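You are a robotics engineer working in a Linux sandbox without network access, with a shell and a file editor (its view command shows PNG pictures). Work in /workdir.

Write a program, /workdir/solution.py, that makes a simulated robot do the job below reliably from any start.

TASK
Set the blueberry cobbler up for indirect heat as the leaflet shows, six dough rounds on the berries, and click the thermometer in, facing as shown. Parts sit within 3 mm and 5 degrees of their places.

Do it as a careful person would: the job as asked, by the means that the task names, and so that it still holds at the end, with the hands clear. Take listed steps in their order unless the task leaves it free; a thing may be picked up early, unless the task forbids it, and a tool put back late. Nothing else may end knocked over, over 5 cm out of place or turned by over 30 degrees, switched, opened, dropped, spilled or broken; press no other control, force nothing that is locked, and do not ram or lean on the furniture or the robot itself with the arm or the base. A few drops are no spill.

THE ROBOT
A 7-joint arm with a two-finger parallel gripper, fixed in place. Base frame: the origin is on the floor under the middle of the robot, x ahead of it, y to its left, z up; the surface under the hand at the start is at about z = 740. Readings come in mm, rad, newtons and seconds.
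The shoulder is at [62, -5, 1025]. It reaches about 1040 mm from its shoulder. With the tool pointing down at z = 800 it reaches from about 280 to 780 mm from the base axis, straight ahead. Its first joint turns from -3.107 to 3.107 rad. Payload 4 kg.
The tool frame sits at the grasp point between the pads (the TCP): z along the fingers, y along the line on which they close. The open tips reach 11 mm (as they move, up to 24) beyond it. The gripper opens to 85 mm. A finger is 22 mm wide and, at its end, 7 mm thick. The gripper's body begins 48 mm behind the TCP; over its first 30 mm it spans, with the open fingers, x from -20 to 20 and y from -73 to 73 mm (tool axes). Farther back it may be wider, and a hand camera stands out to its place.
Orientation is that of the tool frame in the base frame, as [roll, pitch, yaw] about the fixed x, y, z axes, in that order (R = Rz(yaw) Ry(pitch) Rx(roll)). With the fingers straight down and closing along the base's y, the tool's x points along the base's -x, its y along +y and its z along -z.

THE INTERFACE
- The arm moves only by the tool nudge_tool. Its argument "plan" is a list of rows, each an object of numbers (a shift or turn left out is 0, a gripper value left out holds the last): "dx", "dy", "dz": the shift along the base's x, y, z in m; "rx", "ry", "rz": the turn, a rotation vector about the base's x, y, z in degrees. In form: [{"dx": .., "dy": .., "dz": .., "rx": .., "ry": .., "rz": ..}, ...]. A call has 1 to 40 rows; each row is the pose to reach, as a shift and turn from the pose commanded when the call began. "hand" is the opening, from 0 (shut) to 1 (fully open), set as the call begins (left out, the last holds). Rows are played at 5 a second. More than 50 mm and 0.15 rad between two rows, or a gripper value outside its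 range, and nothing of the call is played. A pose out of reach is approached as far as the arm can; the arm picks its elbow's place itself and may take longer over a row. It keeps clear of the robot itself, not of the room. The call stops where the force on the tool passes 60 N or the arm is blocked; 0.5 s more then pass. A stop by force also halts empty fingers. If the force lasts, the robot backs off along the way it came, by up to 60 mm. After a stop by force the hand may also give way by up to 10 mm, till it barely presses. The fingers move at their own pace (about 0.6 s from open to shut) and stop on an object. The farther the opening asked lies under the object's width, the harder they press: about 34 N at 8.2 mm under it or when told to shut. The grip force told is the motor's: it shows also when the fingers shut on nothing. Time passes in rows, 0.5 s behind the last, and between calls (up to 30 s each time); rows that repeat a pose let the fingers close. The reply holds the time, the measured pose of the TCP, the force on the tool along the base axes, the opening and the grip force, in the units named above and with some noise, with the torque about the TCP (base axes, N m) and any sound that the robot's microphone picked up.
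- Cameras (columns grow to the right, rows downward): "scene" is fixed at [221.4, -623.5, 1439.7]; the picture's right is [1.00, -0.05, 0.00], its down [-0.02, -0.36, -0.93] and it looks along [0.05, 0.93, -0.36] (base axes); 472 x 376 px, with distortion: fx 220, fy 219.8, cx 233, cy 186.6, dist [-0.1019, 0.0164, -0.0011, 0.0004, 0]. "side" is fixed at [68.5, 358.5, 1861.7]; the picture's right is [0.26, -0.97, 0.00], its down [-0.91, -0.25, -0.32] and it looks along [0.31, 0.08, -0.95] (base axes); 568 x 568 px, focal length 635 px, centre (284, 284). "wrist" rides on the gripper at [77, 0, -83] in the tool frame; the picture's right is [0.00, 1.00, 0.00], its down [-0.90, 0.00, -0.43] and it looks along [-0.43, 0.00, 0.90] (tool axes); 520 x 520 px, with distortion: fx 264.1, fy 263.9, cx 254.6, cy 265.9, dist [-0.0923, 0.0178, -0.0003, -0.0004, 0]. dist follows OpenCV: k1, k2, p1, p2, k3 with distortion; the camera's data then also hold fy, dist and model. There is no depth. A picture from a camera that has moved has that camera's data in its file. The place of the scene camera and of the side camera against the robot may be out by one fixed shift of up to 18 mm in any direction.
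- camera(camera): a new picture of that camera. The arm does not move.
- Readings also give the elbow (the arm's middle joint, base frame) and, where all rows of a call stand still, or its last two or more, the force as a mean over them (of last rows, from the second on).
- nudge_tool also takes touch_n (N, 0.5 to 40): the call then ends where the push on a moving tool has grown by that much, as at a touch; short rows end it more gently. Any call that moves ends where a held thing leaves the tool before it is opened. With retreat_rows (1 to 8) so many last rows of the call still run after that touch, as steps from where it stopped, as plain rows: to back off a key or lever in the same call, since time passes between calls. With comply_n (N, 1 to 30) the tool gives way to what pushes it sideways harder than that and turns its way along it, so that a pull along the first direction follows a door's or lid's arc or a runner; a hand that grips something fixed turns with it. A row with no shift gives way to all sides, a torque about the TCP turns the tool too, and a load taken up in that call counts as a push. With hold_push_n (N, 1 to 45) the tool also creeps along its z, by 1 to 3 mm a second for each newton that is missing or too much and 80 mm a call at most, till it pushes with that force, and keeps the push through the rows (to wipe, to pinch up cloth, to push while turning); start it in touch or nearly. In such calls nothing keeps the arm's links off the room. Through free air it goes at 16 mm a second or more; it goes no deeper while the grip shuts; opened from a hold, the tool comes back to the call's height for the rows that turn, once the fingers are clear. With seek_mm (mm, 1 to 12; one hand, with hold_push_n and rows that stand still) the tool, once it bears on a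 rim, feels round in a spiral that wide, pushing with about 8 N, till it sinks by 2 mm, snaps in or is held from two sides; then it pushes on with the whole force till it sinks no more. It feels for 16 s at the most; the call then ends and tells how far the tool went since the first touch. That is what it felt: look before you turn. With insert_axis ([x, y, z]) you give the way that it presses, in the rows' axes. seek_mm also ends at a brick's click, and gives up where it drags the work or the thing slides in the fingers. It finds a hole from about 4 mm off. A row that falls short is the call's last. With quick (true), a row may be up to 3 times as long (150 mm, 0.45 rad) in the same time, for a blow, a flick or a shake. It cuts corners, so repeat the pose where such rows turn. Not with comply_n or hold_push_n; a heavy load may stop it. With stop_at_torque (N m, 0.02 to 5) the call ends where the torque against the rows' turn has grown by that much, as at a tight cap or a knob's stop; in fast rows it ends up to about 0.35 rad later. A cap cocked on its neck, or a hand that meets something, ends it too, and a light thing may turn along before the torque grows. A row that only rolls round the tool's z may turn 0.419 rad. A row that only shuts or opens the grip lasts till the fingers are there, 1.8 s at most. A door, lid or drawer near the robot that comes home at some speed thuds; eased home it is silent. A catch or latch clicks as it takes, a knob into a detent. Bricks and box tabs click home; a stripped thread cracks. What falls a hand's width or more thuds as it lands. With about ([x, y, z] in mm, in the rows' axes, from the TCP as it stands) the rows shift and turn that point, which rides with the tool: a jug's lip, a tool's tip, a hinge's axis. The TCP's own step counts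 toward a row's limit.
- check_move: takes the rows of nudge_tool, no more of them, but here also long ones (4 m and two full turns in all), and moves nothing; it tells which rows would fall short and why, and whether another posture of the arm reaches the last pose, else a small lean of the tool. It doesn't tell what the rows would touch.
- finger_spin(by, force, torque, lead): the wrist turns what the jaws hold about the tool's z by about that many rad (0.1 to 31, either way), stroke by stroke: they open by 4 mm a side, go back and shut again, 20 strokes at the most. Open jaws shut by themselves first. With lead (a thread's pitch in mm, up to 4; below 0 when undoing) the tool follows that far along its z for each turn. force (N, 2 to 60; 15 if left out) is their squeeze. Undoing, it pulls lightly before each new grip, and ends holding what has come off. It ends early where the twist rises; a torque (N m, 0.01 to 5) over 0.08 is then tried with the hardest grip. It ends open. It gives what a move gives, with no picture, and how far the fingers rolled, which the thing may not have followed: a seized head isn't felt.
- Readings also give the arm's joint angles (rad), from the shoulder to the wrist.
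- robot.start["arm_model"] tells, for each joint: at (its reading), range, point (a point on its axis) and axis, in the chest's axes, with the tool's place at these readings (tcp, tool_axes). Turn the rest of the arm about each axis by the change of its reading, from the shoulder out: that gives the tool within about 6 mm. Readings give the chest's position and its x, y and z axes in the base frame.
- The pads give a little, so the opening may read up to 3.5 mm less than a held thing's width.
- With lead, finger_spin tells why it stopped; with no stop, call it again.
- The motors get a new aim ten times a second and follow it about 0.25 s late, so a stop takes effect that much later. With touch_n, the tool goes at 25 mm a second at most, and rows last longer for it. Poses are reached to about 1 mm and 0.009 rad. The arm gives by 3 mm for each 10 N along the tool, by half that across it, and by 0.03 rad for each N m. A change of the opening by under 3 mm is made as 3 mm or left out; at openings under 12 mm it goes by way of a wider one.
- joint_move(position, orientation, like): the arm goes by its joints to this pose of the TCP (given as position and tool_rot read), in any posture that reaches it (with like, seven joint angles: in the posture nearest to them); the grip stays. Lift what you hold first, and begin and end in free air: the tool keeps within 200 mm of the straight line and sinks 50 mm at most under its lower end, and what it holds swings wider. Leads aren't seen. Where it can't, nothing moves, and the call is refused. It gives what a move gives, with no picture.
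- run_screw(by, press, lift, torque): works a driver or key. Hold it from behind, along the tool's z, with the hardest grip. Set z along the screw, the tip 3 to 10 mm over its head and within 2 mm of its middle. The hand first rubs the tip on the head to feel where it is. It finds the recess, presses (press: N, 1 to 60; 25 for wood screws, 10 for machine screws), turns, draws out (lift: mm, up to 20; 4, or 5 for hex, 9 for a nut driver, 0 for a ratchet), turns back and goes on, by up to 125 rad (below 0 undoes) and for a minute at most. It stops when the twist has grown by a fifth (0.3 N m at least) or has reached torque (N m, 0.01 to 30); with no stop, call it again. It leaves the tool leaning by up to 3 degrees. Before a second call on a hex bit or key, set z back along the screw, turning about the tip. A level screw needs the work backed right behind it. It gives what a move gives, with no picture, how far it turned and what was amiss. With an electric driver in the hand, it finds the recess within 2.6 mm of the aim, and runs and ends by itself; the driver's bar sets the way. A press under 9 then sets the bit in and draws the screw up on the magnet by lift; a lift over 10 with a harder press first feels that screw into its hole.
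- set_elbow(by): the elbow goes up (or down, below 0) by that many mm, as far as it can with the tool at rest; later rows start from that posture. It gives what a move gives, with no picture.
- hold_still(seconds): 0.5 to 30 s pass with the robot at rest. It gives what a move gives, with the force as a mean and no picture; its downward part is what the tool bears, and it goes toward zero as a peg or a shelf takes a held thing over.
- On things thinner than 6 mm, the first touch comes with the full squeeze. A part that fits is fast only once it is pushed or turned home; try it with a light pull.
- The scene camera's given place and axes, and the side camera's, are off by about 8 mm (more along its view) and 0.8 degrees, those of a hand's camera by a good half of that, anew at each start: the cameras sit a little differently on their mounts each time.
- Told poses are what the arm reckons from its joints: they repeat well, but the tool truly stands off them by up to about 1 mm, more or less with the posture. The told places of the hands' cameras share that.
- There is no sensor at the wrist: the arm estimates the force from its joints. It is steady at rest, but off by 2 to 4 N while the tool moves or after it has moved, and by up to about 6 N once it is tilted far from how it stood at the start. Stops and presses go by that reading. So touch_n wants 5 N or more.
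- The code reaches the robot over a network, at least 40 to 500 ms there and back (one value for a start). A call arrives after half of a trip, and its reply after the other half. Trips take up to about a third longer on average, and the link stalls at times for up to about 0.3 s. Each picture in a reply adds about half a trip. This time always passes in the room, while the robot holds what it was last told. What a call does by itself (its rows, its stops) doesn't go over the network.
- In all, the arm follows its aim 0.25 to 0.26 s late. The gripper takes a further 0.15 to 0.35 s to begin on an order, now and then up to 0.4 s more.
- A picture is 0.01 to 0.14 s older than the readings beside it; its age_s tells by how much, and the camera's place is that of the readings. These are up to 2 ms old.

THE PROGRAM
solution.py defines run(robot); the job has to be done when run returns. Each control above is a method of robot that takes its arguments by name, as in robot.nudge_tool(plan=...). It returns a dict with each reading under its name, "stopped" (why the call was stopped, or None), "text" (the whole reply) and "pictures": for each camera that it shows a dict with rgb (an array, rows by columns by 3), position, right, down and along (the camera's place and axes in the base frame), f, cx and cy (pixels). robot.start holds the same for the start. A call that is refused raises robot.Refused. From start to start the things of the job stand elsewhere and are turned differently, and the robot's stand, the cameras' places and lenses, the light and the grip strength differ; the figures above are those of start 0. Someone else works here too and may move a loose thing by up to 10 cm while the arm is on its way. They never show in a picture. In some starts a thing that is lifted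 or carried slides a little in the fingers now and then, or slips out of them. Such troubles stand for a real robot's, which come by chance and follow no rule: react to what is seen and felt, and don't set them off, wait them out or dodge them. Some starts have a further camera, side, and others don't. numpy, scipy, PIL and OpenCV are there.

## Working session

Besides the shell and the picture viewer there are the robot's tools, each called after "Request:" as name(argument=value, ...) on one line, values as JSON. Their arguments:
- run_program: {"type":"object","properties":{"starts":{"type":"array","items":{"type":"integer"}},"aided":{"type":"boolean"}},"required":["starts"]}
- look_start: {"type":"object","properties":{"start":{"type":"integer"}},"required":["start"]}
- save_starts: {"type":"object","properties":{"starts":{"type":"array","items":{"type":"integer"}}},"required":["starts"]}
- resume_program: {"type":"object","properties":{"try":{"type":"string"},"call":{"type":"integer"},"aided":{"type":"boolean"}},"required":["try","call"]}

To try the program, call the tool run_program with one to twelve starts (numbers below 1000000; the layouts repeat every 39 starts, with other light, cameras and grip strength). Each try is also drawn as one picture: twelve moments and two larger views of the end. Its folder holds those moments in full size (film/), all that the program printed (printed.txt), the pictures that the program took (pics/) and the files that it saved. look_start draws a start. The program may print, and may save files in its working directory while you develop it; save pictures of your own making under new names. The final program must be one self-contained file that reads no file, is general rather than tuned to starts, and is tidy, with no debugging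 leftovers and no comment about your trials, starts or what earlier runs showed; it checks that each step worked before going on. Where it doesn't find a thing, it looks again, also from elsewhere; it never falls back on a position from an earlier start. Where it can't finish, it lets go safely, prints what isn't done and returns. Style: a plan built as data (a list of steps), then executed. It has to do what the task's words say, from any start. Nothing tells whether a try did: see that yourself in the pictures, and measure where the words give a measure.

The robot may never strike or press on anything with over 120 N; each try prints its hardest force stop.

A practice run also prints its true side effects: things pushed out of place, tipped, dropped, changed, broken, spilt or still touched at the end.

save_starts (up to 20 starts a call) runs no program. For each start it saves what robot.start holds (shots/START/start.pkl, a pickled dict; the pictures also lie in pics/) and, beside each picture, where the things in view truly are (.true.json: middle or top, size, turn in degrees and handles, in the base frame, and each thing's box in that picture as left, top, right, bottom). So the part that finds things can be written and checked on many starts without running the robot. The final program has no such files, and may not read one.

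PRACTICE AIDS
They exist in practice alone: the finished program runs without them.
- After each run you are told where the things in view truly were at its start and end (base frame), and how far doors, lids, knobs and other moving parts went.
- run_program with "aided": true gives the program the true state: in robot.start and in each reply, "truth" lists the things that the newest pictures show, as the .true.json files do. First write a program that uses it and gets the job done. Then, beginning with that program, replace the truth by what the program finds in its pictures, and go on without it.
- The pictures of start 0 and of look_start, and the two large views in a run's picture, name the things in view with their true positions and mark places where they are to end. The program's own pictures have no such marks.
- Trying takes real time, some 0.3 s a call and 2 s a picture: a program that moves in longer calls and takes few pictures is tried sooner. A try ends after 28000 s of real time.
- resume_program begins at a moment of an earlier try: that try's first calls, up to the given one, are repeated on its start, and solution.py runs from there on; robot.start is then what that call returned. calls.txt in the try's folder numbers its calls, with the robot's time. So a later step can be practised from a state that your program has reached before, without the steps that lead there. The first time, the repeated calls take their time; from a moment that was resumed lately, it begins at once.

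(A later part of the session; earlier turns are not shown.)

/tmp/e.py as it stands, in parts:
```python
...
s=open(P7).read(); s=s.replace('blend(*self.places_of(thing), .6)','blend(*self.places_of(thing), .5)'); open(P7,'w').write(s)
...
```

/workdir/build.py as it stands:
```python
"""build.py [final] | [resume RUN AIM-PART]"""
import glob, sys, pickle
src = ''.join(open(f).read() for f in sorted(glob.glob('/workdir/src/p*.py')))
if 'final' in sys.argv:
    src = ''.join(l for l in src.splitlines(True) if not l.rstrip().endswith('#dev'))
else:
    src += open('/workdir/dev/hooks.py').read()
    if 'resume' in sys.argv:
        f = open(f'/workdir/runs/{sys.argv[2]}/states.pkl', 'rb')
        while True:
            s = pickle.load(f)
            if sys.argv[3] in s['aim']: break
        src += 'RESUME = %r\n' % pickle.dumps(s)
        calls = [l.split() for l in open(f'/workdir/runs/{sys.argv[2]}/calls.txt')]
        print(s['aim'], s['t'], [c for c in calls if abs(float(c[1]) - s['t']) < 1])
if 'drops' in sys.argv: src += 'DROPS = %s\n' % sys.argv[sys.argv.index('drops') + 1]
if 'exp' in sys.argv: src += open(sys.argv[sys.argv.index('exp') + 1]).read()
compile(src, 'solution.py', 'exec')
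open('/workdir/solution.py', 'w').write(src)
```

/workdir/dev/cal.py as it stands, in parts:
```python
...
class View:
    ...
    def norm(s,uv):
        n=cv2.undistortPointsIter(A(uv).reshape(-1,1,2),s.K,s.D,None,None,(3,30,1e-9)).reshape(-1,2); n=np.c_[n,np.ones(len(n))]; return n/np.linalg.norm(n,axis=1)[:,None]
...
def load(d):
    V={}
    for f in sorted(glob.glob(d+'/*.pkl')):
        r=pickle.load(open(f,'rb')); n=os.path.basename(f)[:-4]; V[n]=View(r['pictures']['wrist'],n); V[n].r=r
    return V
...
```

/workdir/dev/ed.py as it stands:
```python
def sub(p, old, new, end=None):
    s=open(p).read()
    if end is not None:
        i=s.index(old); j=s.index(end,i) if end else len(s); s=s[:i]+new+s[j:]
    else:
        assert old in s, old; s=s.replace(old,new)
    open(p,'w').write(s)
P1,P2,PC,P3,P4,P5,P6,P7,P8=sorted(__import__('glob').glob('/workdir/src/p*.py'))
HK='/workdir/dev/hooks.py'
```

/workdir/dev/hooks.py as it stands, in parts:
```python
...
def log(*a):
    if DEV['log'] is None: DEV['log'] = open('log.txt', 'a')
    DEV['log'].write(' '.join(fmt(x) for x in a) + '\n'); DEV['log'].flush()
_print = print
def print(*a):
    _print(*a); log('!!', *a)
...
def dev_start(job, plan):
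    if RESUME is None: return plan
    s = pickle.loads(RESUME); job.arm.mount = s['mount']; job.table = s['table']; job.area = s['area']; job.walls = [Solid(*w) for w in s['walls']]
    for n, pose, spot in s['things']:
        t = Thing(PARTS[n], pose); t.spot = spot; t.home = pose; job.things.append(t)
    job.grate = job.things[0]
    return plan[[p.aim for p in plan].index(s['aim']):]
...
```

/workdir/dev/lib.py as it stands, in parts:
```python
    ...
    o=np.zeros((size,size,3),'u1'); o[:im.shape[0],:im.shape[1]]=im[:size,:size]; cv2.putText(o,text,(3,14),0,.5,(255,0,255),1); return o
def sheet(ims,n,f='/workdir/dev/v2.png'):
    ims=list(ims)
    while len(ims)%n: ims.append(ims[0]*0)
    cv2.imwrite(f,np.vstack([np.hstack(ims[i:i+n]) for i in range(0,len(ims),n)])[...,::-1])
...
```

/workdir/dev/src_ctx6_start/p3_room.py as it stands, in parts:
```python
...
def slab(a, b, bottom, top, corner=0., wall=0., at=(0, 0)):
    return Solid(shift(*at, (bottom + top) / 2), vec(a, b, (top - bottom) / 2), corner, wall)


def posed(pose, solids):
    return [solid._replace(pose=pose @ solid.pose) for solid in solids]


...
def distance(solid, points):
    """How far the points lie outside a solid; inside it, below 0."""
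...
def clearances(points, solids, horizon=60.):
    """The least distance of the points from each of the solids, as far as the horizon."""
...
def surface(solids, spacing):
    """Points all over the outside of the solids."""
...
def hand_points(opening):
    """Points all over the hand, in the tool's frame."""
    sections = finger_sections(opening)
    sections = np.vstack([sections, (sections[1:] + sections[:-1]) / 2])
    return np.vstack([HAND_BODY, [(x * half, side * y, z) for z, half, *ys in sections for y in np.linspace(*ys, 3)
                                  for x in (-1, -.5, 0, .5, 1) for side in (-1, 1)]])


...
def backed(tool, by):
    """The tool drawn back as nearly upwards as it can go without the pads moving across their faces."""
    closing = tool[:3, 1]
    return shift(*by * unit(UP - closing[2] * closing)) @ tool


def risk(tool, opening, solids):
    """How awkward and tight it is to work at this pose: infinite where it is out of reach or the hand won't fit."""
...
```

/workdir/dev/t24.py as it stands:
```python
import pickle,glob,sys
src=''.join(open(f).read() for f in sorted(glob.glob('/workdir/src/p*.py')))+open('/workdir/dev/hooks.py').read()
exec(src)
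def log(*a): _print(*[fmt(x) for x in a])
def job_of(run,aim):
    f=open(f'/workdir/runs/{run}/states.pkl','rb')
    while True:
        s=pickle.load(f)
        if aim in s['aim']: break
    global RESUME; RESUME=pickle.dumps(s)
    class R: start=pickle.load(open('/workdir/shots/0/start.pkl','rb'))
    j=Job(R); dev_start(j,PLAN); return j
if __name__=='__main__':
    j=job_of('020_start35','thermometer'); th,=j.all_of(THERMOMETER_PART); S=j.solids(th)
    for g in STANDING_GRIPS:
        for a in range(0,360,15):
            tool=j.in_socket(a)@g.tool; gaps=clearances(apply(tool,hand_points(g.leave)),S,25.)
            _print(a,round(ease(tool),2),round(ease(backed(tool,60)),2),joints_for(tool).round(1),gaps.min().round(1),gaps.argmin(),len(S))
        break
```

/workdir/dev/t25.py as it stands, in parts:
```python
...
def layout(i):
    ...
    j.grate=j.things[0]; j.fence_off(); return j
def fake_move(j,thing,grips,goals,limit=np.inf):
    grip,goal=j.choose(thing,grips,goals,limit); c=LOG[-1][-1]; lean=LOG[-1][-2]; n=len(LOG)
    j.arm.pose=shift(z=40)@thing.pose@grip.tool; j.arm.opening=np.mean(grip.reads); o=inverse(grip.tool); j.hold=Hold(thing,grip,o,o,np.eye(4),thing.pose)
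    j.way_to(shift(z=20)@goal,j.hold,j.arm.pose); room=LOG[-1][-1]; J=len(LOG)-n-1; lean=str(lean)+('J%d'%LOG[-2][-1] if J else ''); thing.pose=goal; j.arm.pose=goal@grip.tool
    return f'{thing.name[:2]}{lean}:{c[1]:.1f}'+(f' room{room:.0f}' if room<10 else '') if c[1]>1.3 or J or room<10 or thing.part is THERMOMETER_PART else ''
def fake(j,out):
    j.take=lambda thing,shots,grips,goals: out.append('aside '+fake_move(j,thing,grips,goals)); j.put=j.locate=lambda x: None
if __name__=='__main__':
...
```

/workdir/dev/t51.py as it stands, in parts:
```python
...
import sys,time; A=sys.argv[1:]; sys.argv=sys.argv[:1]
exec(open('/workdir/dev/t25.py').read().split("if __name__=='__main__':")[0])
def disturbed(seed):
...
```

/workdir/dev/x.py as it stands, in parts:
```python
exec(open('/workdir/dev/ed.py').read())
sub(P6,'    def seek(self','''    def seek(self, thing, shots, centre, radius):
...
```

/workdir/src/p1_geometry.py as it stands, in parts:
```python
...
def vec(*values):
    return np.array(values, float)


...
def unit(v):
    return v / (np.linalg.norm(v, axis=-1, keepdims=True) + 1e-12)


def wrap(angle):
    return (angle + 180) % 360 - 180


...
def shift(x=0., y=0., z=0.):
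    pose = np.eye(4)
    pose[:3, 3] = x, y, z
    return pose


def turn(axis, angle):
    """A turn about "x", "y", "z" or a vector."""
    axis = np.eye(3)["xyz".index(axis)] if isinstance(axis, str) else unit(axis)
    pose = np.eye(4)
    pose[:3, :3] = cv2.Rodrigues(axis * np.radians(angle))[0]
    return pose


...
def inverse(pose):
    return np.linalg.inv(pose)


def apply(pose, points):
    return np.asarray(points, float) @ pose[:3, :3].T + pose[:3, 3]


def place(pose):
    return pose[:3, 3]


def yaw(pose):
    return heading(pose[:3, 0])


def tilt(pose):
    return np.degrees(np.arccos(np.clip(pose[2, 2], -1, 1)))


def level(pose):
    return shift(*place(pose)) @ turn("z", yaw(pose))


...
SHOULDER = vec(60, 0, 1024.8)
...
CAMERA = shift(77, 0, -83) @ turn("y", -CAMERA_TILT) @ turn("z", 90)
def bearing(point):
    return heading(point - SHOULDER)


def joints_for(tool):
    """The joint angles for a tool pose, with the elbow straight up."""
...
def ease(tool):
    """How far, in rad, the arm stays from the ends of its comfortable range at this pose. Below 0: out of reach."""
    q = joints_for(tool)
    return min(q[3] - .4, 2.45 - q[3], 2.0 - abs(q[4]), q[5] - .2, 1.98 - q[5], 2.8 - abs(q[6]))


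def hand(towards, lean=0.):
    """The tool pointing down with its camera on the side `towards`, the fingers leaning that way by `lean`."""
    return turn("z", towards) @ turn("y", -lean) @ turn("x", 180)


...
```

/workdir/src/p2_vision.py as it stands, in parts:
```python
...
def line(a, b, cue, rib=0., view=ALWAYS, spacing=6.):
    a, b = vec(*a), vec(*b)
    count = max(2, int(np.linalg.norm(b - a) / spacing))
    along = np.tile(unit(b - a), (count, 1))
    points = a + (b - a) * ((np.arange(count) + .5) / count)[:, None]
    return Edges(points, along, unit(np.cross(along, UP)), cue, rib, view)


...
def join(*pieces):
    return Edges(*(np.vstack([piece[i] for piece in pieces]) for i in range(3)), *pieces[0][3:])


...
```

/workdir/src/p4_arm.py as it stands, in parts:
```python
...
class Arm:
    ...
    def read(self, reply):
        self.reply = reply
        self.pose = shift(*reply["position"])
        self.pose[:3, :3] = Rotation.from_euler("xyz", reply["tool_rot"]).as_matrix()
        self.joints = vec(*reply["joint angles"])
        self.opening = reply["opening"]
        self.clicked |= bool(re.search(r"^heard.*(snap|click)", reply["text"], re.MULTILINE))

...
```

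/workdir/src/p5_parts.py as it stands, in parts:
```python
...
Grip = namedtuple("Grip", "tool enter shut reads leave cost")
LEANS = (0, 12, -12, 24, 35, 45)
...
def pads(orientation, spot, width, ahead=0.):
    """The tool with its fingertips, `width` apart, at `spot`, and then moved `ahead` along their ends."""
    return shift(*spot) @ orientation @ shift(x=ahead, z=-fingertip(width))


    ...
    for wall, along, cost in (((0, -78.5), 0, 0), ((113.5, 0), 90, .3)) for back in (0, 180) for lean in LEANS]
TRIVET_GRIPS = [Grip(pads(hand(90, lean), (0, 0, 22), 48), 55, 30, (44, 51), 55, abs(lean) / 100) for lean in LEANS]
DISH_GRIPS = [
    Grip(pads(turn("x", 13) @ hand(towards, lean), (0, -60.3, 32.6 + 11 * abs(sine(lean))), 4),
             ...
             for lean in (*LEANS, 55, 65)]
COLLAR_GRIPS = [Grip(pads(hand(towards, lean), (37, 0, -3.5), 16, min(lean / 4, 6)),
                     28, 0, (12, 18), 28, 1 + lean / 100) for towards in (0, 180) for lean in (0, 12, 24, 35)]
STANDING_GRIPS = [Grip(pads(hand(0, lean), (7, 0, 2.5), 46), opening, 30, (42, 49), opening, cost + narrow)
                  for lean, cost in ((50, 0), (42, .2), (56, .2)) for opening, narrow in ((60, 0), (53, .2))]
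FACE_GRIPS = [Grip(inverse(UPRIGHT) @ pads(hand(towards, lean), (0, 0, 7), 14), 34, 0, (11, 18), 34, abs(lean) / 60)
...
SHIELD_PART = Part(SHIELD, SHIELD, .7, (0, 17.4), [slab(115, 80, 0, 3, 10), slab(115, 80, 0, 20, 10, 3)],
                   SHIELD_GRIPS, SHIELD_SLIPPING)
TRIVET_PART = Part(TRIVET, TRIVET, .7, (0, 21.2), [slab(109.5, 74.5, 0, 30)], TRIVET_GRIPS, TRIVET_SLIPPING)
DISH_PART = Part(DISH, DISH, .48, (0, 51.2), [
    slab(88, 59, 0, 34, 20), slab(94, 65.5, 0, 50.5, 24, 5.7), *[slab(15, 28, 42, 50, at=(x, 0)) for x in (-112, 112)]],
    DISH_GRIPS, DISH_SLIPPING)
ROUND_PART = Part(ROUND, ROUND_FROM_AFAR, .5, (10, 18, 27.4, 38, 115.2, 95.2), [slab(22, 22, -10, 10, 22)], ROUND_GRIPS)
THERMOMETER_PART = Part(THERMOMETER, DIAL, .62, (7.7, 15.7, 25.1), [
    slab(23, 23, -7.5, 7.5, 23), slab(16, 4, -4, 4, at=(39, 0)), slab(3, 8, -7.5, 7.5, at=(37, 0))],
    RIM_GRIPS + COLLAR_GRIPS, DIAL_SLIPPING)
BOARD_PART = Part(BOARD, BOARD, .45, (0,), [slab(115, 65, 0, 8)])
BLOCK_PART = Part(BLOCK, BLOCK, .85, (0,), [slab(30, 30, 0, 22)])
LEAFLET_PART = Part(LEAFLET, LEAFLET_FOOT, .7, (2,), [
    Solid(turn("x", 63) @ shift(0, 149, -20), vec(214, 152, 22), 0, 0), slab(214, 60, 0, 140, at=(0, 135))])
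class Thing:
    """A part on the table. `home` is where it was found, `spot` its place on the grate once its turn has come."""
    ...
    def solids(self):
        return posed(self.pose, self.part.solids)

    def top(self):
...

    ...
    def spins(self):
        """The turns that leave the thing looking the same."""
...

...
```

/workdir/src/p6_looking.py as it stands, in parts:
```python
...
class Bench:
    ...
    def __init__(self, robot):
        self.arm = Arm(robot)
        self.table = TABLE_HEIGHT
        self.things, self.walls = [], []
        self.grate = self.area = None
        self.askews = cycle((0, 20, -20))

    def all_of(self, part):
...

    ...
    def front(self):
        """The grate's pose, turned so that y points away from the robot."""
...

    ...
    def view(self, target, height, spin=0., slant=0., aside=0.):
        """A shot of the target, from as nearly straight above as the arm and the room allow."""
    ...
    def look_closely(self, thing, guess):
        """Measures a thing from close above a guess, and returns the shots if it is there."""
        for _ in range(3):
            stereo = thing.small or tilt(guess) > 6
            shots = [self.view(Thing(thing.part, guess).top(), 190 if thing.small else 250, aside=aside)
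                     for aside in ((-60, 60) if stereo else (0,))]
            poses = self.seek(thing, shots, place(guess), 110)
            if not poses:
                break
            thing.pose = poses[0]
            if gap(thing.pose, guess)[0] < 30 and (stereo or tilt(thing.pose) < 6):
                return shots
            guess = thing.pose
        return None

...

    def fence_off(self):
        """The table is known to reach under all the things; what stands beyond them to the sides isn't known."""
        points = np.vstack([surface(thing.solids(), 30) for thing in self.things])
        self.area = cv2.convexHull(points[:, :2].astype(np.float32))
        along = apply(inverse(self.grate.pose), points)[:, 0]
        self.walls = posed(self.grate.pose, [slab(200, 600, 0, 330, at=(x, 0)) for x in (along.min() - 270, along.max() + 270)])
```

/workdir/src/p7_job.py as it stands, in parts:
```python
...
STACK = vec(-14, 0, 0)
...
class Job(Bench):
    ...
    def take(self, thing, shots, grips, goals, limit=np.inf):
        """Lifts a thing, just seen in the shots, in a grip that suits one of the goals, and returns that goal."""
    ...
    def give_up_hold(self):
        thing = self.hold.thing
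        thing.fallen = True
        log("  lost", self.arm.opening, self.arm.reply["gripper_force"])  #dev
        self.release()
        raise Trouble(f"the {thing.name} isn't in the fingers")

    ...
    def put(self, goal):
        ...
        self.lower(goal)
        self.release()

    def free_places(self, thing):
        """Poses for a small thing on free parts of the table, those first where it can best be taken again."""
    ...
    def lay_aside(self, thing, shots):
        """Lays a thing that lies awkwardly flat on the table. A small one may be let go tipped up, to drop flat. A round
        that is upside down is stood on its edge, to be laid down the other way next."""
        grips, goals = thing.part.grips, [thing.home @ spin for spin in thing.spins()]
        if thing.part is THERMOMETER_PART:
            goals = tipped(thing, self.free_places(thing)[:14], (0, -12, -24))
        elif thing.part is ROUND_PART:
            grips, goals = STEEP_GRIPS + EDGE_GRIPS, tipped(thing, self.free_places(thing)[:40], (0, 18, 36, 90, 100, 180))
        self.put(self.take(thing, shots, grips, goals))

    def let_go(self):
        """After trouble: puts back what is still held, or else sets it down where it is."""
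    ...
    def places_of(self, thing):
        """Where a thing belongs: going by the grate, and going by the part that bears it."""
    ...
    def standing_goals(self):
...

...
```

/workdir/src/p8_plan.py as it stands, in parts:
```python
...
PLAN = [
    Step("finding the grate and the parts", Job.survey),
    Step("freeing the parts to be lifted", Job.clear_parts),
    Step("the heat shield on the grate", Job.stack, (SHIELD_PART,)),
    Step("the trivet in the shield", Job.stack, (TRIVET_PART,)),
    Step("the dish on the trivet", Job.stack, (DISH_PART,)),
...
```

Request:
resume_program(try="040_start25", call=250, aided=true)

```text
start 25: the program ran to its end; ended at 978 s after 227 calls; force stops 0; side effects: none; picture: runs/042_start25/film.png
truly, at the start (base frame, mm): iron baking grate middle [535.0, -430.0, 757.0], turned -180.0 degrees; heat shield middle [818.0, -470.0, 750.0], turned 4.0 degrees; wire trivet middle [191.0, -533.0, 755.0], turned -118.0 degrees; blueberry dish middle [216.0, -254.0, 766.0], turned 176.0 degrees; dough round middle [717.0, -249.0, 750.0], turned 5.0 degrees; dough round middle [544.0, -185.0, 758.0], turned 68.0 degrees; dough round middle [414.0, -200.0, 750.0], turned -144.0 degrees; dough round middle [732.0, -337.0, 750.0], turned -22.0 degrees; dough round middle [555.0, -280.0, 758.0], turned -88.0 degrees; dough round middle [422.0, -285.0, 754.0], turned -27.0 degrees; grate thermometer middle [738.0, -155.0, 747.0], turned -22.0 degrees; floured board middle [555.0, -243.0, 744.0], turned -180.0 degrees; gas valve middle [-50.0, -365.0, 764.0], turned -163.0 degrees; gas valve middle [-50.0, -295.0, 764.0], turned 180.0 degrees; gas valve middle [-50.0, -435.0, 764.0], turned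 -146.0 degrees; leaflet middle [556.0, -678.0, 873.0], turned 178.0 degrees
truly, at the end (base frame, mm): iron baking grate middle [535.0, -430.0, 757.0], turned -180.0 degrees; heat shield middle [550.0, -430.0, 767.0], turned 0.0 degrees; wire trivet middle [550.0, -430.0, 776.0], turned -179.0 degrees; blueberry dish middle [549.0, -428.0, 817.0], turned 0.0 degrees; dough round middle [493.0, -458.0, 835.0], turned -25.0 degrees; dough round middle [549.0, -401.0, 835.0], turned -18.0 degrees; dough round middle [605.0, -400.0, 835.0], turned -144.0 degrees; dough round middle [605.0, -458.0, 835.0], turned -37.0 degrees; dough round middle [548.0, -458.0, 835.0], turned -138.0 degrees; dough round middle [493.0, -401.0, 835.0], turned 30.0 degrees; grate thermometer middle [404.0, -352.0, 798.0], turned -180.0 degrees; floured board middle [555.0, -243.0, 744.0], turned -180.0 degrees; leaflet middle [556.0, -678.0, 873.0], turned 178.0 degrees; wooden block middle [785.0, -225.0, 751.0], turned -180.0 degrees
Done.
```

```bash
cd /workdir && sed -n 1,48p runs/042_start25/log.txt | grep -v "  way\|seek" | cut -c1-160
```

```text
== the front middle dough round t 503.60
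  #5 top dough round [ 531.  -313.3  769.2] tilt 85.2 err [-1.   0.7  0.2] yaw 0.0 truetilt 95
  grip dough round lean 90 (1.90 0.68)
  near 0.77 (0.70 0.33)
  #6 near dough round [ 531.1 -313.4  769.5] tilt 85.2 err [-0.9  0.6  0.5] yaw 0.0 truetilt 95
  shut 18.30 1.40 (-0.60 0.60 -1.10) [0.4 0.3 0.5]
  lowered [0. 0. 0.] [ 0.1 -0.3 -1.3] -0.90 18.30 1.70
  #8 top dough round [ 150.7 -569.2  752.7] tilt 4.9 err [-0.3  0.8  2.7] yaw 0.0 truetilt 180
  grip dough round lean 0 (0.00 0.10)
  near 0.66 (1.27 1.47)
  #9 near dough round [ 150.6 -569.3  752.5] tilt 6.2 err [-0.4  0.7  2.5] yaw 0.0 truetilt 180
  shut 41.90 0.70 (0.40 0.40 0.90) [-0.6 -0.   0.1]
    nudge 602.00 stopped in row 3: the held thing left the tool; th ()  (1.03 0.21) (-0.30 0.00 1.80) 41.90 1.60
  lowered [0. 0. 0.] [ 0.5 -0.2 -0.2] 1.80 41.90 1.60
  #10 round 0.81 41.90 1.60 err [-0.1  0.4  0.4] yaw 0.0 truetilt 180
  #10 down 0.64 0.82
  grate 0.88 (0.30 0.08)
  #11 sits dish (0 0) 0.92 miss 2.63 [-1.4  1.3] err [-1.7  0.5  1.5] yaw 0.1 truetilt 0
  #11 sits dough round (0 -28) 0.97 miss 1.92 [-1.1  1.6] err [-1.4  1.5  0.4] yaw 0.0 truetilt 180
== the front left dough round t 608.00
  #13 top dough round [ 412.7 -199.6  750.2] tilt 0.0 err [-1.3  0.4  0.2] yaw 0.0 truetilt 0
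  grip dough round lean 0 (0.00 0.66)
  near 0.77 (0.39 1.25)
  #14 near dough round [ 412.6 -199.7  750.2] tilt 0.0 err [-1.4  0.3  0.2] yaw 0.0 truetilt 0
  shut 41.90 0.90 (-0.80 -1.00 0.70) [ 0.3 -0.2 -0.3]
  #15 round 0.66 41.90 0.50 err [-1.3  0.8  0.2] yaw 0.0 truetilt 0
  lowered [0. 0. 0.] [ 0.5  0.4 -0.3] -0.10 41.90 0.90
  #16 round 0.84 41.90 0.90 err [-1.  -0.3  0.4] yaw 0.0 truetilt 0
  #16 down 0.66 0.44
  grate 0.88 (0.38 0.05)
  #17 sits dough round (-56 -28) 0.86 miss 1.96 [0.2 2. ] err [-0.2  0.7  0.4] yaw 0.0 truetilt 0
== the front right dough round t 651.90
  #19 top dough round [ 421.  -284.3  755.9] tilt 14.1 err [-1.   0.7  1.9] yaw 0.0 truetilt 13
```

```bash
cd /workdir && python3 - <<'E'
exec(open('dev/ed.py').read())
sub(P7,'''        self.put(self.take(thing, shots, grips, goals))

    def let_go''','''        thing.fallen = True
        self.put(self.take(thing, shots, grips, goals))

    def let_go''')
sub('dev/t25.py','''def fake_move(j,thing,grips,goals,limit=np.inf):
''','''def fake_move(j,thing,grips,goals,limit=np.inf):
    H=[]; j.travel=lambda tool: H.append(np.linalg.norm(apply(tool,place(CAMERA))-thing.top())); j.arm.shoot=lambda: None; j.arm.opening=46
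    for aside in ((-60,60) if thing.small else (0,)): j.view(thing.top(),190 if thing.small else 250,aside=aside)
    far=' FAR%.0f'%max(H) if max(H)>(210 if thing.small else 260) else ''
    return fake_move2(j,thing,grips,goals,limit)+far
def fake_move2(j,thing,grips,goals,limit=np.inf):
''')
E
(python3 dev/t25.py $(seq 0 19) > /tmp/a.txt 2>&1 &  python3 dev/t25.py $(seq 20 38) > /tmp/b.txt 2>&1; wait); cat /tmp/a.txt /tmp/b.txt | cut -c1-200
```

```text
0 n=13 th50:1.6 face 0.21 170 gap 21
1 n=13 th50:1.7 face 0.25 100 gap 21
2 n=12 aside th35J29:1.0 TROUBLE there is no way to take the thermometer
3 n=13 aside th65:0.8 aside th12:0.3 FAR233 th50:1.4 face 0.22 160 gap 21
4 n=12 th50:1.5 face 0.25 100 gap 21
5 n=13 th50:1.6 face 0.26 90 gap 21
6 n=13 aside th12:0.6 th50:1.6 face 0.26 90 gap 21
7 n=13 th50:1.8 face 0.26 80 gap 21
8 n=13 aside th0:0.4 th50:1.6 face 0.21 170 gap 21
9 n=11 th42:1.5 face 0.25 100 gap 21
10 n=12 aside th0:0.5 th50:1.6 face 0.26 80 gap 21
11 n=12 th42:1.4 face 0.26 90 gap 21
12 aside th24:0.6 th50:1.5 face 0.23 150 gap 21
13 n=11 th42:1.6 face 0.21 170 gap 21
14 n=12 th50:1.5 face 0.26 80 gap 21
15 n=13 th50:1.6 face 0.22 150 gap 21
16 n=12 aside th55:0.8 th50:1.5 face 0.26 90 gap 21
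17 n=13 th42:1.3 face 0.26 80 gap 21
18 n=12 aside th12:0.7 th50:1.6 face 0.21 180 gap 21
19 n=11 th42:1.4 face 0.26 90 gap 21
20 n=13 th50:1.6 face 0.25 100 gap 21
21 n=13 aside th35J21:0.8 th42:1.8 face 0.21 170 gap 21
22 n=13 aside th0:0.4 th50:1.6 face 0.26 80 gap 21
23 n=12 aside th0:0.4 th50:1.6 face 0.26 90 gap 21
24 n=13 aside th0:0.4 th50:1.5 face 0.22 150 gap 21
25 n=13  FAR233 th50:1.7 face 0.26 90 gap 21
26 n=12 aside th45:0.9 th42:1.4 face 0.21 170 gap 21
27 n=11 do35:1.4 FAR233 th50:1.4 face 0.26 90 gap 21
28 n=12 aside th45:1.1 th50:1.6 face 0.26 90 gap 21
29 n=12 aside th12:0.4 th42:1.4 face 0.21 170 gap 21
30 n=11 th42:1.5 face 0.26 80 gap 21
31 n=13 th50:1.7 face 0.26 80 gap 21
32 n=13 aside th12:0.8 th50:1.6 face 0.26 80 gap 21
33 n=13 aside th0:0.6 th50:1.6 face 0.22 160 gap 21
34 n=13 aside th35:2.4 th50:1.4 face 0.26 90 gap 21
35 n=13 aside th0:0.4 th56:2.1 face 0.09 10 gap 17
36 aside th45J42:1.2 th50:1.5 face 0.21 170 gap 21
37 n=12  FAR233 th50:1.5 face 0.21 170 gap 21
38 n=11 aside th0:0.3 th50:1.5 face 0.22 160 gap 21
```

```bash
cd /workdir && cat > /tmp/x.py <<'E'
import sys; sys.argv=sys.argv[:1]
exec(open('/workdir/dev/t25.py').read().split("if __name__=='__main__':")[0])
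j=layout(2); out=[]; fake(j,out); th,=j.all_of(THERMOMETER_PART)
for step in PLAN[2:11]:
    part,spot=(*step.arguments,(0,0))[:2]; L=[t for t in j.all_of(part) if t.spot is None]
    t=max(L,key=j.elbow_room); t.spot=spot; t.pose=j.places_of(t)[0]
_print(place(th.pose),yaw(th.pose),tilt(th.pose),wrap(yaw(th.pose)-bearing(place(th.pose))))
sol=j.solids(th)
for p in j.free_places(th)[:14]: _print(place(p),round(wrap(yaw(p)-bearing(place(p)))),round(risk(p@STANDING_GRIPS[0].tool,60,sol),2))
j.lay_aside(th,None); _print(out,place(th.pose),tilt(th.pose),wrap(yaw(th.pose)-bearing(place(th.pose))))
for g in STANDING_GRIPS: _print(risk(th.pose@g.tool,g.enter,sol), ease(th.pose@g.tool),joints_for(th.pose@g.tool))
E
python3 /tmp/x.py
```

```text
[296.9 820.7 747.7] -125.00000000000004 0.9999999999999002 161.10049384823333
[357.  684.  747.7] -60 0.35
[322.  684.  747.7] -60 0.35
[287.  719.  747.7] 60 0.35
[287.  719.  747.7] -60 0.35
[287.  684.  747.7] -60 0.35
[287.  684.  747.7] 60 0.35
[357.  649.  747.7] -60 0.35
[392.  684.  747.7] -60 0.35
[322.  649.  747.7] -60 0.35
[287.  649.  747.7] -60 0.35
[287.  649.  747.7] 60 0.35
[392.  684.  747.7] -30 0.37
[287.  719.  747.7] -30 0.37
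[287.  719.  747.7] 30 0.37
['aside th35J29:1.0'] [287.  649.  756.4] 24.000000000000004 60.0
inf 0.30607312444363455 [ 0.8  1.4  0.   1.1 -1.4  1.3  2.5]
inf 0.30607312444363455 [ 0.8  1.4  0.   1.1 -1.4  1.3  2.5]
inf 0.37862332308922664 [ 0.8  1.3  0.   1.2 -1.4  1.2  2.4]
inf 0.37862332308922664 [ 0.8  1.3  0.   1.2 -1.4  1.2  2.4]
inf 0.2712046478342791 [ 0.7  1.4  0.   1.1 -1.5  1.4  2.5]
inf 0.2712046478342791 [ 0.7  1.4  0.   1.1 -1.5  1.4  2.5]
```

```bash
cd /workdir && python3 - <<'E'
exec(open('dev/ed.py').read())
sub('dev/t25.py',"    j.take=lambda thing,shots,grips,goals: out.append('aside '+fake_move(j,thing,grips,goals)); j.put=j.locate=lambda x: None",
'''    def take(thing,shots,grips,goals):
        out.append('aside '+fake_move(j,thing,grips,goals)); thing.pose=level(thing.pose); thing.pose[2,3]=j.table+thing.part.levels[0]
    j.take=take; j.put=j.locate=lambda x: None''')
E
time (timeout 560 python3 dev/t51.py 0 70 > /tmp/a.txt 2>&1 &  timeout 560 python3 dev/t51.py 70 140 > /tmp/b.txt 2>&1; wait); wc -l /tmp/a.txt /tmp/b.txt; cat /tmp/a.txt /tmp/b.txt | grep "TROUBLE\|room\|Error" | cut -c1-220
```

```text
  28 /tmp/a.txt
  26 /tmp/b.txt
  54 total
20 TROUBLE there is no way to take the trivet at [ 754. -279.  740.] r 748 yaw-bearing -170 room 55
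real	9m20.023s
user	18m8.596s
sys	0m1.083s
```

```bash
cd /workdir && cat > dev/t66.py <<'E'
"""moves of things by someone else"""
import pickle,glob,os,re,numpy as np
seen=set()
for d in sorted(glob.glob('/workdir/runs/0[2-4]*')):
    run=d.split('/')[-1]; st=run.split('start')[1]
    if st in seen or not os.path.exists(d+'/shots.pkl') or 'finding the grate' not in open(d+'/log.txt').read(): continue
    seen.add(st); f=open(d+'/shots.pkl','rb'); last={}; out=[]; L=open(d+'/log.txt').read()
    held={}
    for m in re.finditer(r'#(\d+) near (\w+ ?\w*) \[',L): held.setdefault(m[2].split()[-1],int(m[1]))
    R=[]
    while True:
        try: D=pickle.load(f)
        except EOFError: break
        for t in D['truth']:
            n=t['name']; c=np.array(t['centre'],float)
            if 'round' in n:
                if D['n']<=16 and not any(np.linalg.norm(c-r)<5 for r in R): R.append(c); 
                continue
            if not any(k in n for k in('shield','trivet','dish','thermo','block','board','baking','leaflet')): continue
            k=n.split()[-1]
            if n in last and np.linalg.norm(c-last[n][0])>4 and D['n']<=held.get(k,999):
                out.append('#%d %s %s dyaw %.0f r %.0f->%.0f'%(D['n'],k,(c-last[n][0]).round(),t['yaw']-last[n][1],np.hypot(*(last[n][0][:2]-(60,0))),np.hypot(*(c[:2]-(60,0)))))
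            last[n]=(c,t['yaw'])
    print(run,len(R),' | '.join(out))
E
python3 dev/t66.py | cut -c1-250
```

```text
020_start1 6 
020_start20 6 
020_start3 6 
020_start35 6 #16 trivet [-16. -53.   0.] dyaw 0 r 483->456
022_start2 6 
022_start34 6 
022_start36 6 
031_start10 6 
031_start11 6 
031_start12 6 
031_start13 6 
031_start5 6 
031_start6 6 
031_start8 6 
031_start9 6 
033_start14 6 
033_start4 6 
033_start7 6 #18 shield [ 64. -17.   0.] dyaw -1 r 708->771
036_start16 6 
036_start17 6 #13 shield [63. 32.  0.] dyaw 1 r 803->839
036_start18 6 
036_start19 6 
036_start21 6 
036_start22 6 
036_start23 6 
036_start24 6 
038_start25 6 
038_start26 6 
038_start27 6 
038_start28 6 
038_start29 6 
038_start30 6 
038_start31 6 
038_start33 6 
039_start15 6 
039_start32 6 
```

```bash
cd /workdir && python3 - <<'E'
exec(open('dev/ed.py').read())
sub(P5,'''TRIVET_GRIPS = [Grip(pads(hand(90, lean), (0, 0, 22), 48), 55, 30, (44, 51), 55, abs(lean) / 100) for lean in LEANS]
''','''TRIVET_GRIPS = [Grip(pads(hand(90, lean), (x, 0, 22), 48), 55, 30, (44, 51), 55, abs(lean) / 100 + abs(x) / 30)
                for x in (0, 22, -22, 44, -44, 66, -66) for lean in LEANS]
''')
E
cat > /tmp/x.py <<'E'
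import sys; sys.argv=sys.argv[:1]
exec(open('/workdir/dev/t25.py').read().split("if __name__=='__main__':")[0])
for part in (TRIVET_PART,SHIELD_PART,DISH_PART,THERMOMETER_PART,ROUND_PART):
    o=[]
    for i in range(39):
        for t in layout(i).all_of(part): p=place(t.pose); o.append((round(np.hypot(*(p-SHOULDER)[:2])),round(wrap(2*(yaw(t.pose)-bearing(p)))/2),i))
    o.sort(); _print(part.shape.name,o[:4],o[-7:])
E
python3 /tmp/x.py & (python3 dev/t51.py 20 21;python3 dev/t51.py 52 53;python3 dev/t51.py 57 58) | cut -c1-250; wait
```

```text
trivet [(459, 81, 2), (465, 81, 5), (471, 71, 36), (472, 60, 22)] [(611, 20, 29), (625, -6, 19), (650, 75, 28), (655, 10, 26), (661, 0, 6), (718, -64, 20), (749, -90, 4)]
heat shield [(708, -56, 7), (713, -49, 6), (740, 64, 20), (759, 58, 4)] [(910, -55, 18), (913, 29, 29), (914, -42, 23), (924, -64, 21), (926, -41, 19), (934, -64, 0), (934, 27, 11)]
dish [(239, 72, 15), (242, 89, 7), (256, -86, 22), (256, 75, 38)] [(353, 71, 21), (353, 82, 28), (359, 73, 0), (377, 58, 19), (384, 69, 9), (429, -62, 20), (448, -77, 4)]
thermometer [(441, 84, 31), (450, 61, 35), (513, 66, 27), (543, -64, 7)] [(854, -19, 2), (858, 37, 3), (861, 68, 36), (864, 64, 26), (867, -2, 21), (873, -79, 34), (876, 62, 28)]
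dough round [(299, -38, 7), (305, 11, 15), (313, -52, 14), (321, -5, 35)] [(816, -32, 10), (828, 83, 1), (833, 78, 22), (856, 40, 8), (870, -17, 23), (878, -66, 35), (885, -9, 18)]
20 th50:1.6
52 TROUBLE there is no way to take the thermometer at [ 861. -239.  748.] r 835 yaw-bearing 121 room 2
57 TROUBLE there is no way to take the heat shield at [519. 814. 740.] r 934 yaw-bearing 113 room 15
```

```bash
cd /workdir && cat > dev/t67.py <<'E'
"""one thing shifted by up to 100 mm, planned at its turn: t67 FIRST LAST"""
import sys,time; A=sys.argv[1:]; sys.argv=sys.argv[:1]
exec(open('/workdir/dev/t25.py').read().split("if __name__=='__main__':")[0])
def setup(seed):
    R=np.random.default_rng(seed); j=layout(seed%39); F=j.front()
    if not j.all_of(LEAFLET_PART): j.things.append(Thing(LEAFLET_PART,F@shift(R.uniform(-100,100),R.uniform(126,168),3)@turn('z',R.uniform(-8,8))))
    if not j.all_of(BLOCK_PART): j.things.append(Thing(BLOCK_PART,F@shift(-255,-215,0)))
    j.fence_off(); board=(j.all_of(BOARD_PART) or [None])[0]
    k=int(R.choice([0,0,1,2,3,3,4,4])); part=[SHIELD_PART,TRIVET_PART,DISH_PART,ROUND_PART,THERMOMETER_PART][k]
    if not j.all_of(part): return None
    for p in [SHIELD_PART,TRIVET_PART,DISH_PART][:k]:
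        for t in j.all_of(p): t.spot=(0,0); t.pose=j.grate.pose@shift(*STACK+(0,0,p.levels[-1]))
    if k==4: j.things=[t for t in j.things if t.part is not ROUND_PART]
    L=j.all_of(part); t=L[R.integers(len(L))]
    others=[s for o in j.things if o is not t and (o is not board or not t.small) for s in o.solids()]
    for _ in range(200):
        p=place(t.pose)+R.uniform(40,100)*turn('z',R.uniform(0,360))[:3,0]
        on=t.small and board and distance(board.solids()[0],vec(*p[:2],744))<0
        P=shift(*p[:2],740+t.part.levels[0]+(8 if on else 0))@turn('z',yaw(t.pose))
        pts=surface(posed(P,t.part.solids),6); loc=apply(inverse(F),pts)
        if clearances(pts,others).min()>2 and loc[:,1].min()>-290 and loc[:,0].min()>-450: t.pose=P; break
    else: return None
    return j,t,others
if __name__=='__main__':
  for seed in range(int(A[0]),int(A[1])):
    r=setup(seed)
    if not r: continue
    j,t,others=r; out=[]; fake(j,out); p=place(t.pose); info='r %.0f y-b %.0f room %.0f loc %s'%(np.hypot(*(p-SHOULDER)[:2]),wrap(yaw(t.pose)-bearing(p)),clearances(surface(t.solids(),8),others).min(),apply(inverse(j.front()),p)[:2].round())
    try:
        if t.part is THERMOMETER_PART:
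            goals=j.standing_goals()
            try: out.append(fake_move(j,t,STANDING_GRIPS,goals,3.5))
            except NoGrip: j.lay_aside(t,None); out.append(fake_move(j,t,STANDING_GRIPS,goals))
        else:
            t.spot=(0,-28) if t.small else (0,0); g=j.grate.pose@shift(*STACK+(*t.spot,t.part.levels[-1]))
            out.append(fake_move(j,t,t.part.grips,[g@s for s in t.spins()]))
    except Trouble as e: out.append('TROUBLE %s %s'%(e,info))
    _print(seed,t.name,*out,flush=True)
E
(timeout 570 python3 dev/t67.py 0 300 > /tmp/a.txt 2>&1 &  timeout 570 python3 dev/t67.py 300 600 > /tmp/b.txt 2>&1; wait); cat /tmp/a.txt /tmp/b.txt | awk '{print $2}' | sort | uniq -c; cat /tmp/a.txt /tmp/b.txt | grep "TROUBLE\|room\|Error" | cut -c1-220
```

```text
     35 dish
     76 dough
     52 heat
     64 thermometer
     41 trivet
0 thermometer TROUBLE there is no way to take the thermometer r 760 y-b -71 room 3 loc [-199. -221.]
14 trivet TROUBLE there is no way to take the trivet r 538 y-b 31 room 19 loc [408. 103.]
21 trivet TROUBLE there is no way to take the trivet r 538 y-b -100 room 20 loc [412.  44.]
26 trivet TROUBLE there is no way to take the trivet r 670 y-b 17 room 60 loc [430. 239.]
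65 thermometer TROUBLE there is no way to take the thermometer r 803 y-b -111 room 3 loc [-281. -159.]
88 thermometer TROUBLE there is no way to take the thermometer r 792 y-b 100 room 7 loc [-315. -214.]
117 heat shield TROUBLE there is no way to take the heat shield r 877 y-b 116 room 17 loc [-248.  -47.]
118 thermometer TROUBLE there is no way to take the thermometer r 620 y-b 40 room 16 loc [ -99. -135.]
315 trivet TROUBLE there is no way to take the trivet r 598 y-b -31 room 13 loc [382. 172.]
333 trivet TROUBLE there is no way to take the trivet r 477 y-b -98 room 10 loc [436. -15.]
345 trivet tr0J0:0.2 room8
406 trivet TROUBLE there is no way to take the trivet r 623 y-b -46 room 60 loc [459. 125.]
```

```bash
cd /workdir && python3 - <<'E'
exec(open('dev/ed.py').read())
sub(P6,'''    def fence_off(self):''','''    def fence_off(self):
        """The table is known to reach wherever things have lain; what stands beyond that to the sides isn't known."""
        points = np.vstack([self.area, *[surface(thing.solids(), 30)[:, :2] for thing in self.things]])
        self.area = cv2.convexHull(points.astype(np.float32))[:, 0]
        along = (self.area - place(self.grate.pose)[:2]) @ self.grate.pose[:2, 0]
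        ends = along.min() - 270, along.max() + 270
        self.walls = posed(self.grate.pose, [slab(200, 600, 0, 330, at=(x, 0)) for x in ends])
''',end='')
sub(P6,'''        self.grate = self.area = None
''','''        self.grate, self.area = None, np.zeros((0, 2))
''')
sub(P6,'''            thing.pose = poses[0]
            if gap''','''            thing.pose = poses[0]
            self.fence_off()
            if gap''')
sub(HK,"job.area = s['area']","job.area = s['area'].reshape(-1, 2)")
sub('dev/t67.py',"    else: return None\n    return j","    else: return None\n    j.fence_off()\n    return j")
E
cat > dev/t68.py <<'E'
"""top view of t67 cases"""
import sys; B=sys.argv[1:]; sys.argv=sys.argv[:1]
exec(open('/workdir/dev/t67.py').read().split("if __name__=='__main__':\n  for seed")[0])
ims=[]
for seed in map(int,B):
    j,t,others=setup(seed); im=np.full((400,400,3),255,'u1'); c=place(t.pose); k=1.0 if t.small else .6
    px=lambda p:tuple(int(v) for v in (200+k*(p[0]-c[0]),200-k*(p[1]-c[1])))
    for o in j.things:
        for p in surface(o.solids(),4): h=int(np.clip((p[2]-740)*2,0,255)); cv2.circle(im,px(p),1,(255,0,0) if o is t else (0,h,255-h),-1)
    cv2.line(im,px(c),px(c+unit(SHOULDER-c)*300),(0,0,0),1); cv2.putText(im,str(seed),(3,14),0,.5,(255,0,255),1); ims.append(im)
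    sol=j.solids(t); names=['table','base']+['wall']*2+[o.name for o in j.things if o is not t for s in o.solids()]; R=[]
    for g in t.part.grips:
        for sp in t.spins():
            tool=t.pose@sp@g.tool; gaps=clearances(apply(tool,hand_points(g.enter)),sol,25.); R.append((round(gaps.min(),1),names[gaps.argmin()],round(min(ease(tool),ease(backed(tool,60))),2),round(tilt(tool@turn('x',180))),g.enter))
    _print(seed,str(sorted([r for r in R if r[2]>-.2],reverse=True)[:4]).replace('np.float64',''))
cv2.imwrite('/workdir/dev/v2.png',np.hstack(ims[:3])[...,::-1] if len(ims)<4 else np.vstack([np.hstack(ims[:3]),np.hstack((ims[3:]+[ims[0]*0]*3)[:3])])[...,::-1])
E
python3 dev/t68.py 0 65 88 117 118; for s in 14 26 333 406; do python3 dev/t67.py $s $((s+1)); done
```

```text
0 [((-1.2), 'block', (0.32), 55, 53), ((-1.4), 'block', (-0.12), 35, 28), ((-1.6), 'block', (-0.04), 55, 60), ((-1.9), 'block', (-0.04), 55, 53)]
65 [((-6.5), 'block', (0.62), 55, 53), ((-6.9), 'block', (0.54), 45, 53), ((-7.2), 'block', (0.37), 35, 53), ((-7.7), 'block', (0.03), 24, 53)]
88 [((-3.2), 'block', (-0.14), 24, 60), ((-3.4), 'block', (0.2), 35, 60), ((-3.6), 'block', (-0.14), 24, 53), ((-3.7), 'block', (0.2), 35, 53)]
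117 [((-1.8), 'grate', (-0.08), 45, 25), ((-1.9), 'block', (0.33), 35, 25), ((-1.9), 'block', (0.14), 45, 25), ((-1.9), 'block', (0.07), 24, 25)]
118 [((-1.0), 'grate', (0.7), 0, 60), ((-1.0), 'board', (0.7), 0, 60), ((-1.0), 'board', (0.7), 0, 60), ((-1.9), 'grate', (0.7), 0, 60)]
14 trivet 
26 trivet 
333 trivet 
406 trivet 
```

View /workdir/dev/v2.png

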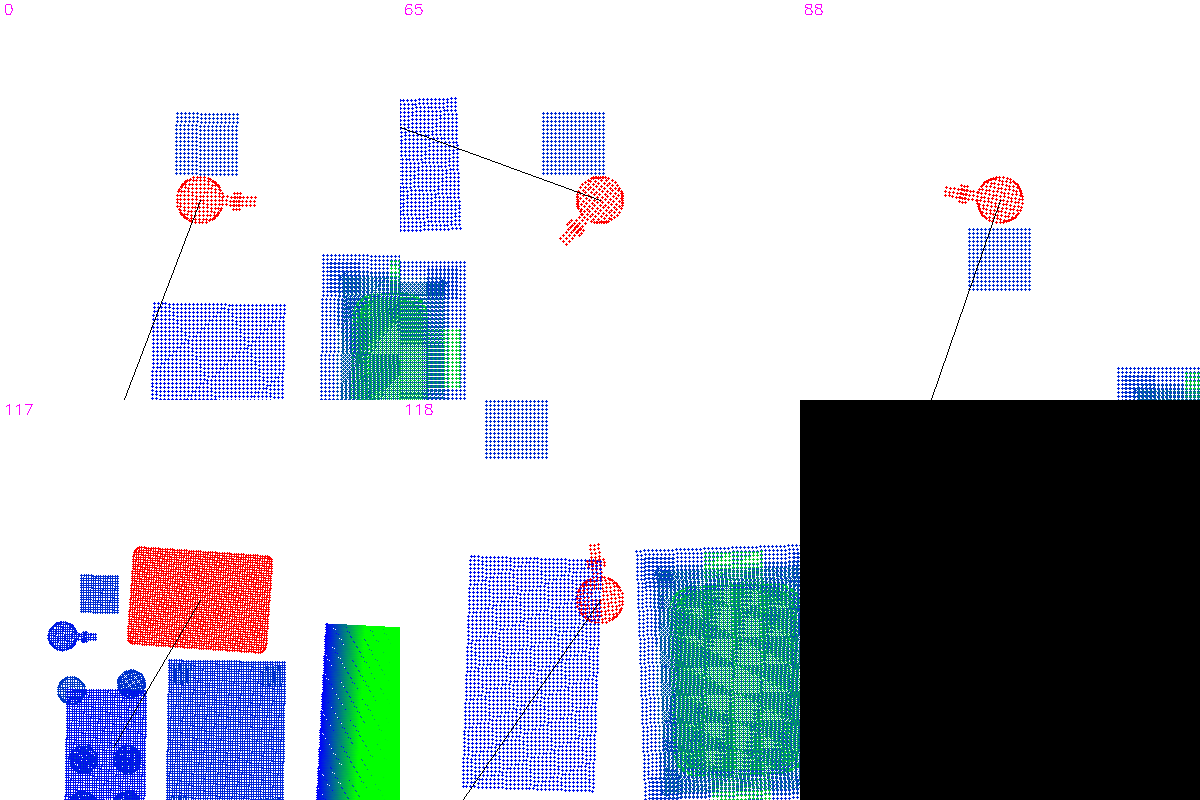

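```bash
cd /workdir && python3 - <<'E'
exec(open('dev/ed.py').read())
sub(P5,'''COLLAR_GRIPS = [''','''COLLAR_GRIPS = [Grip(pads(hand(towards, lean), (37, 0, -3.5), 16, min(lean / 4, 6)),
                     enter, 0, (12, 18), 28, cost + lean / 100)
                for enter, cost in ((28, 1), (21, 1.4)) for towards in (0, 180) for lean in (0, 12, 24, 35)]
''',end='STANDING_GRIPS = [')
E
python3 build.py
```

```text
(no output)
```

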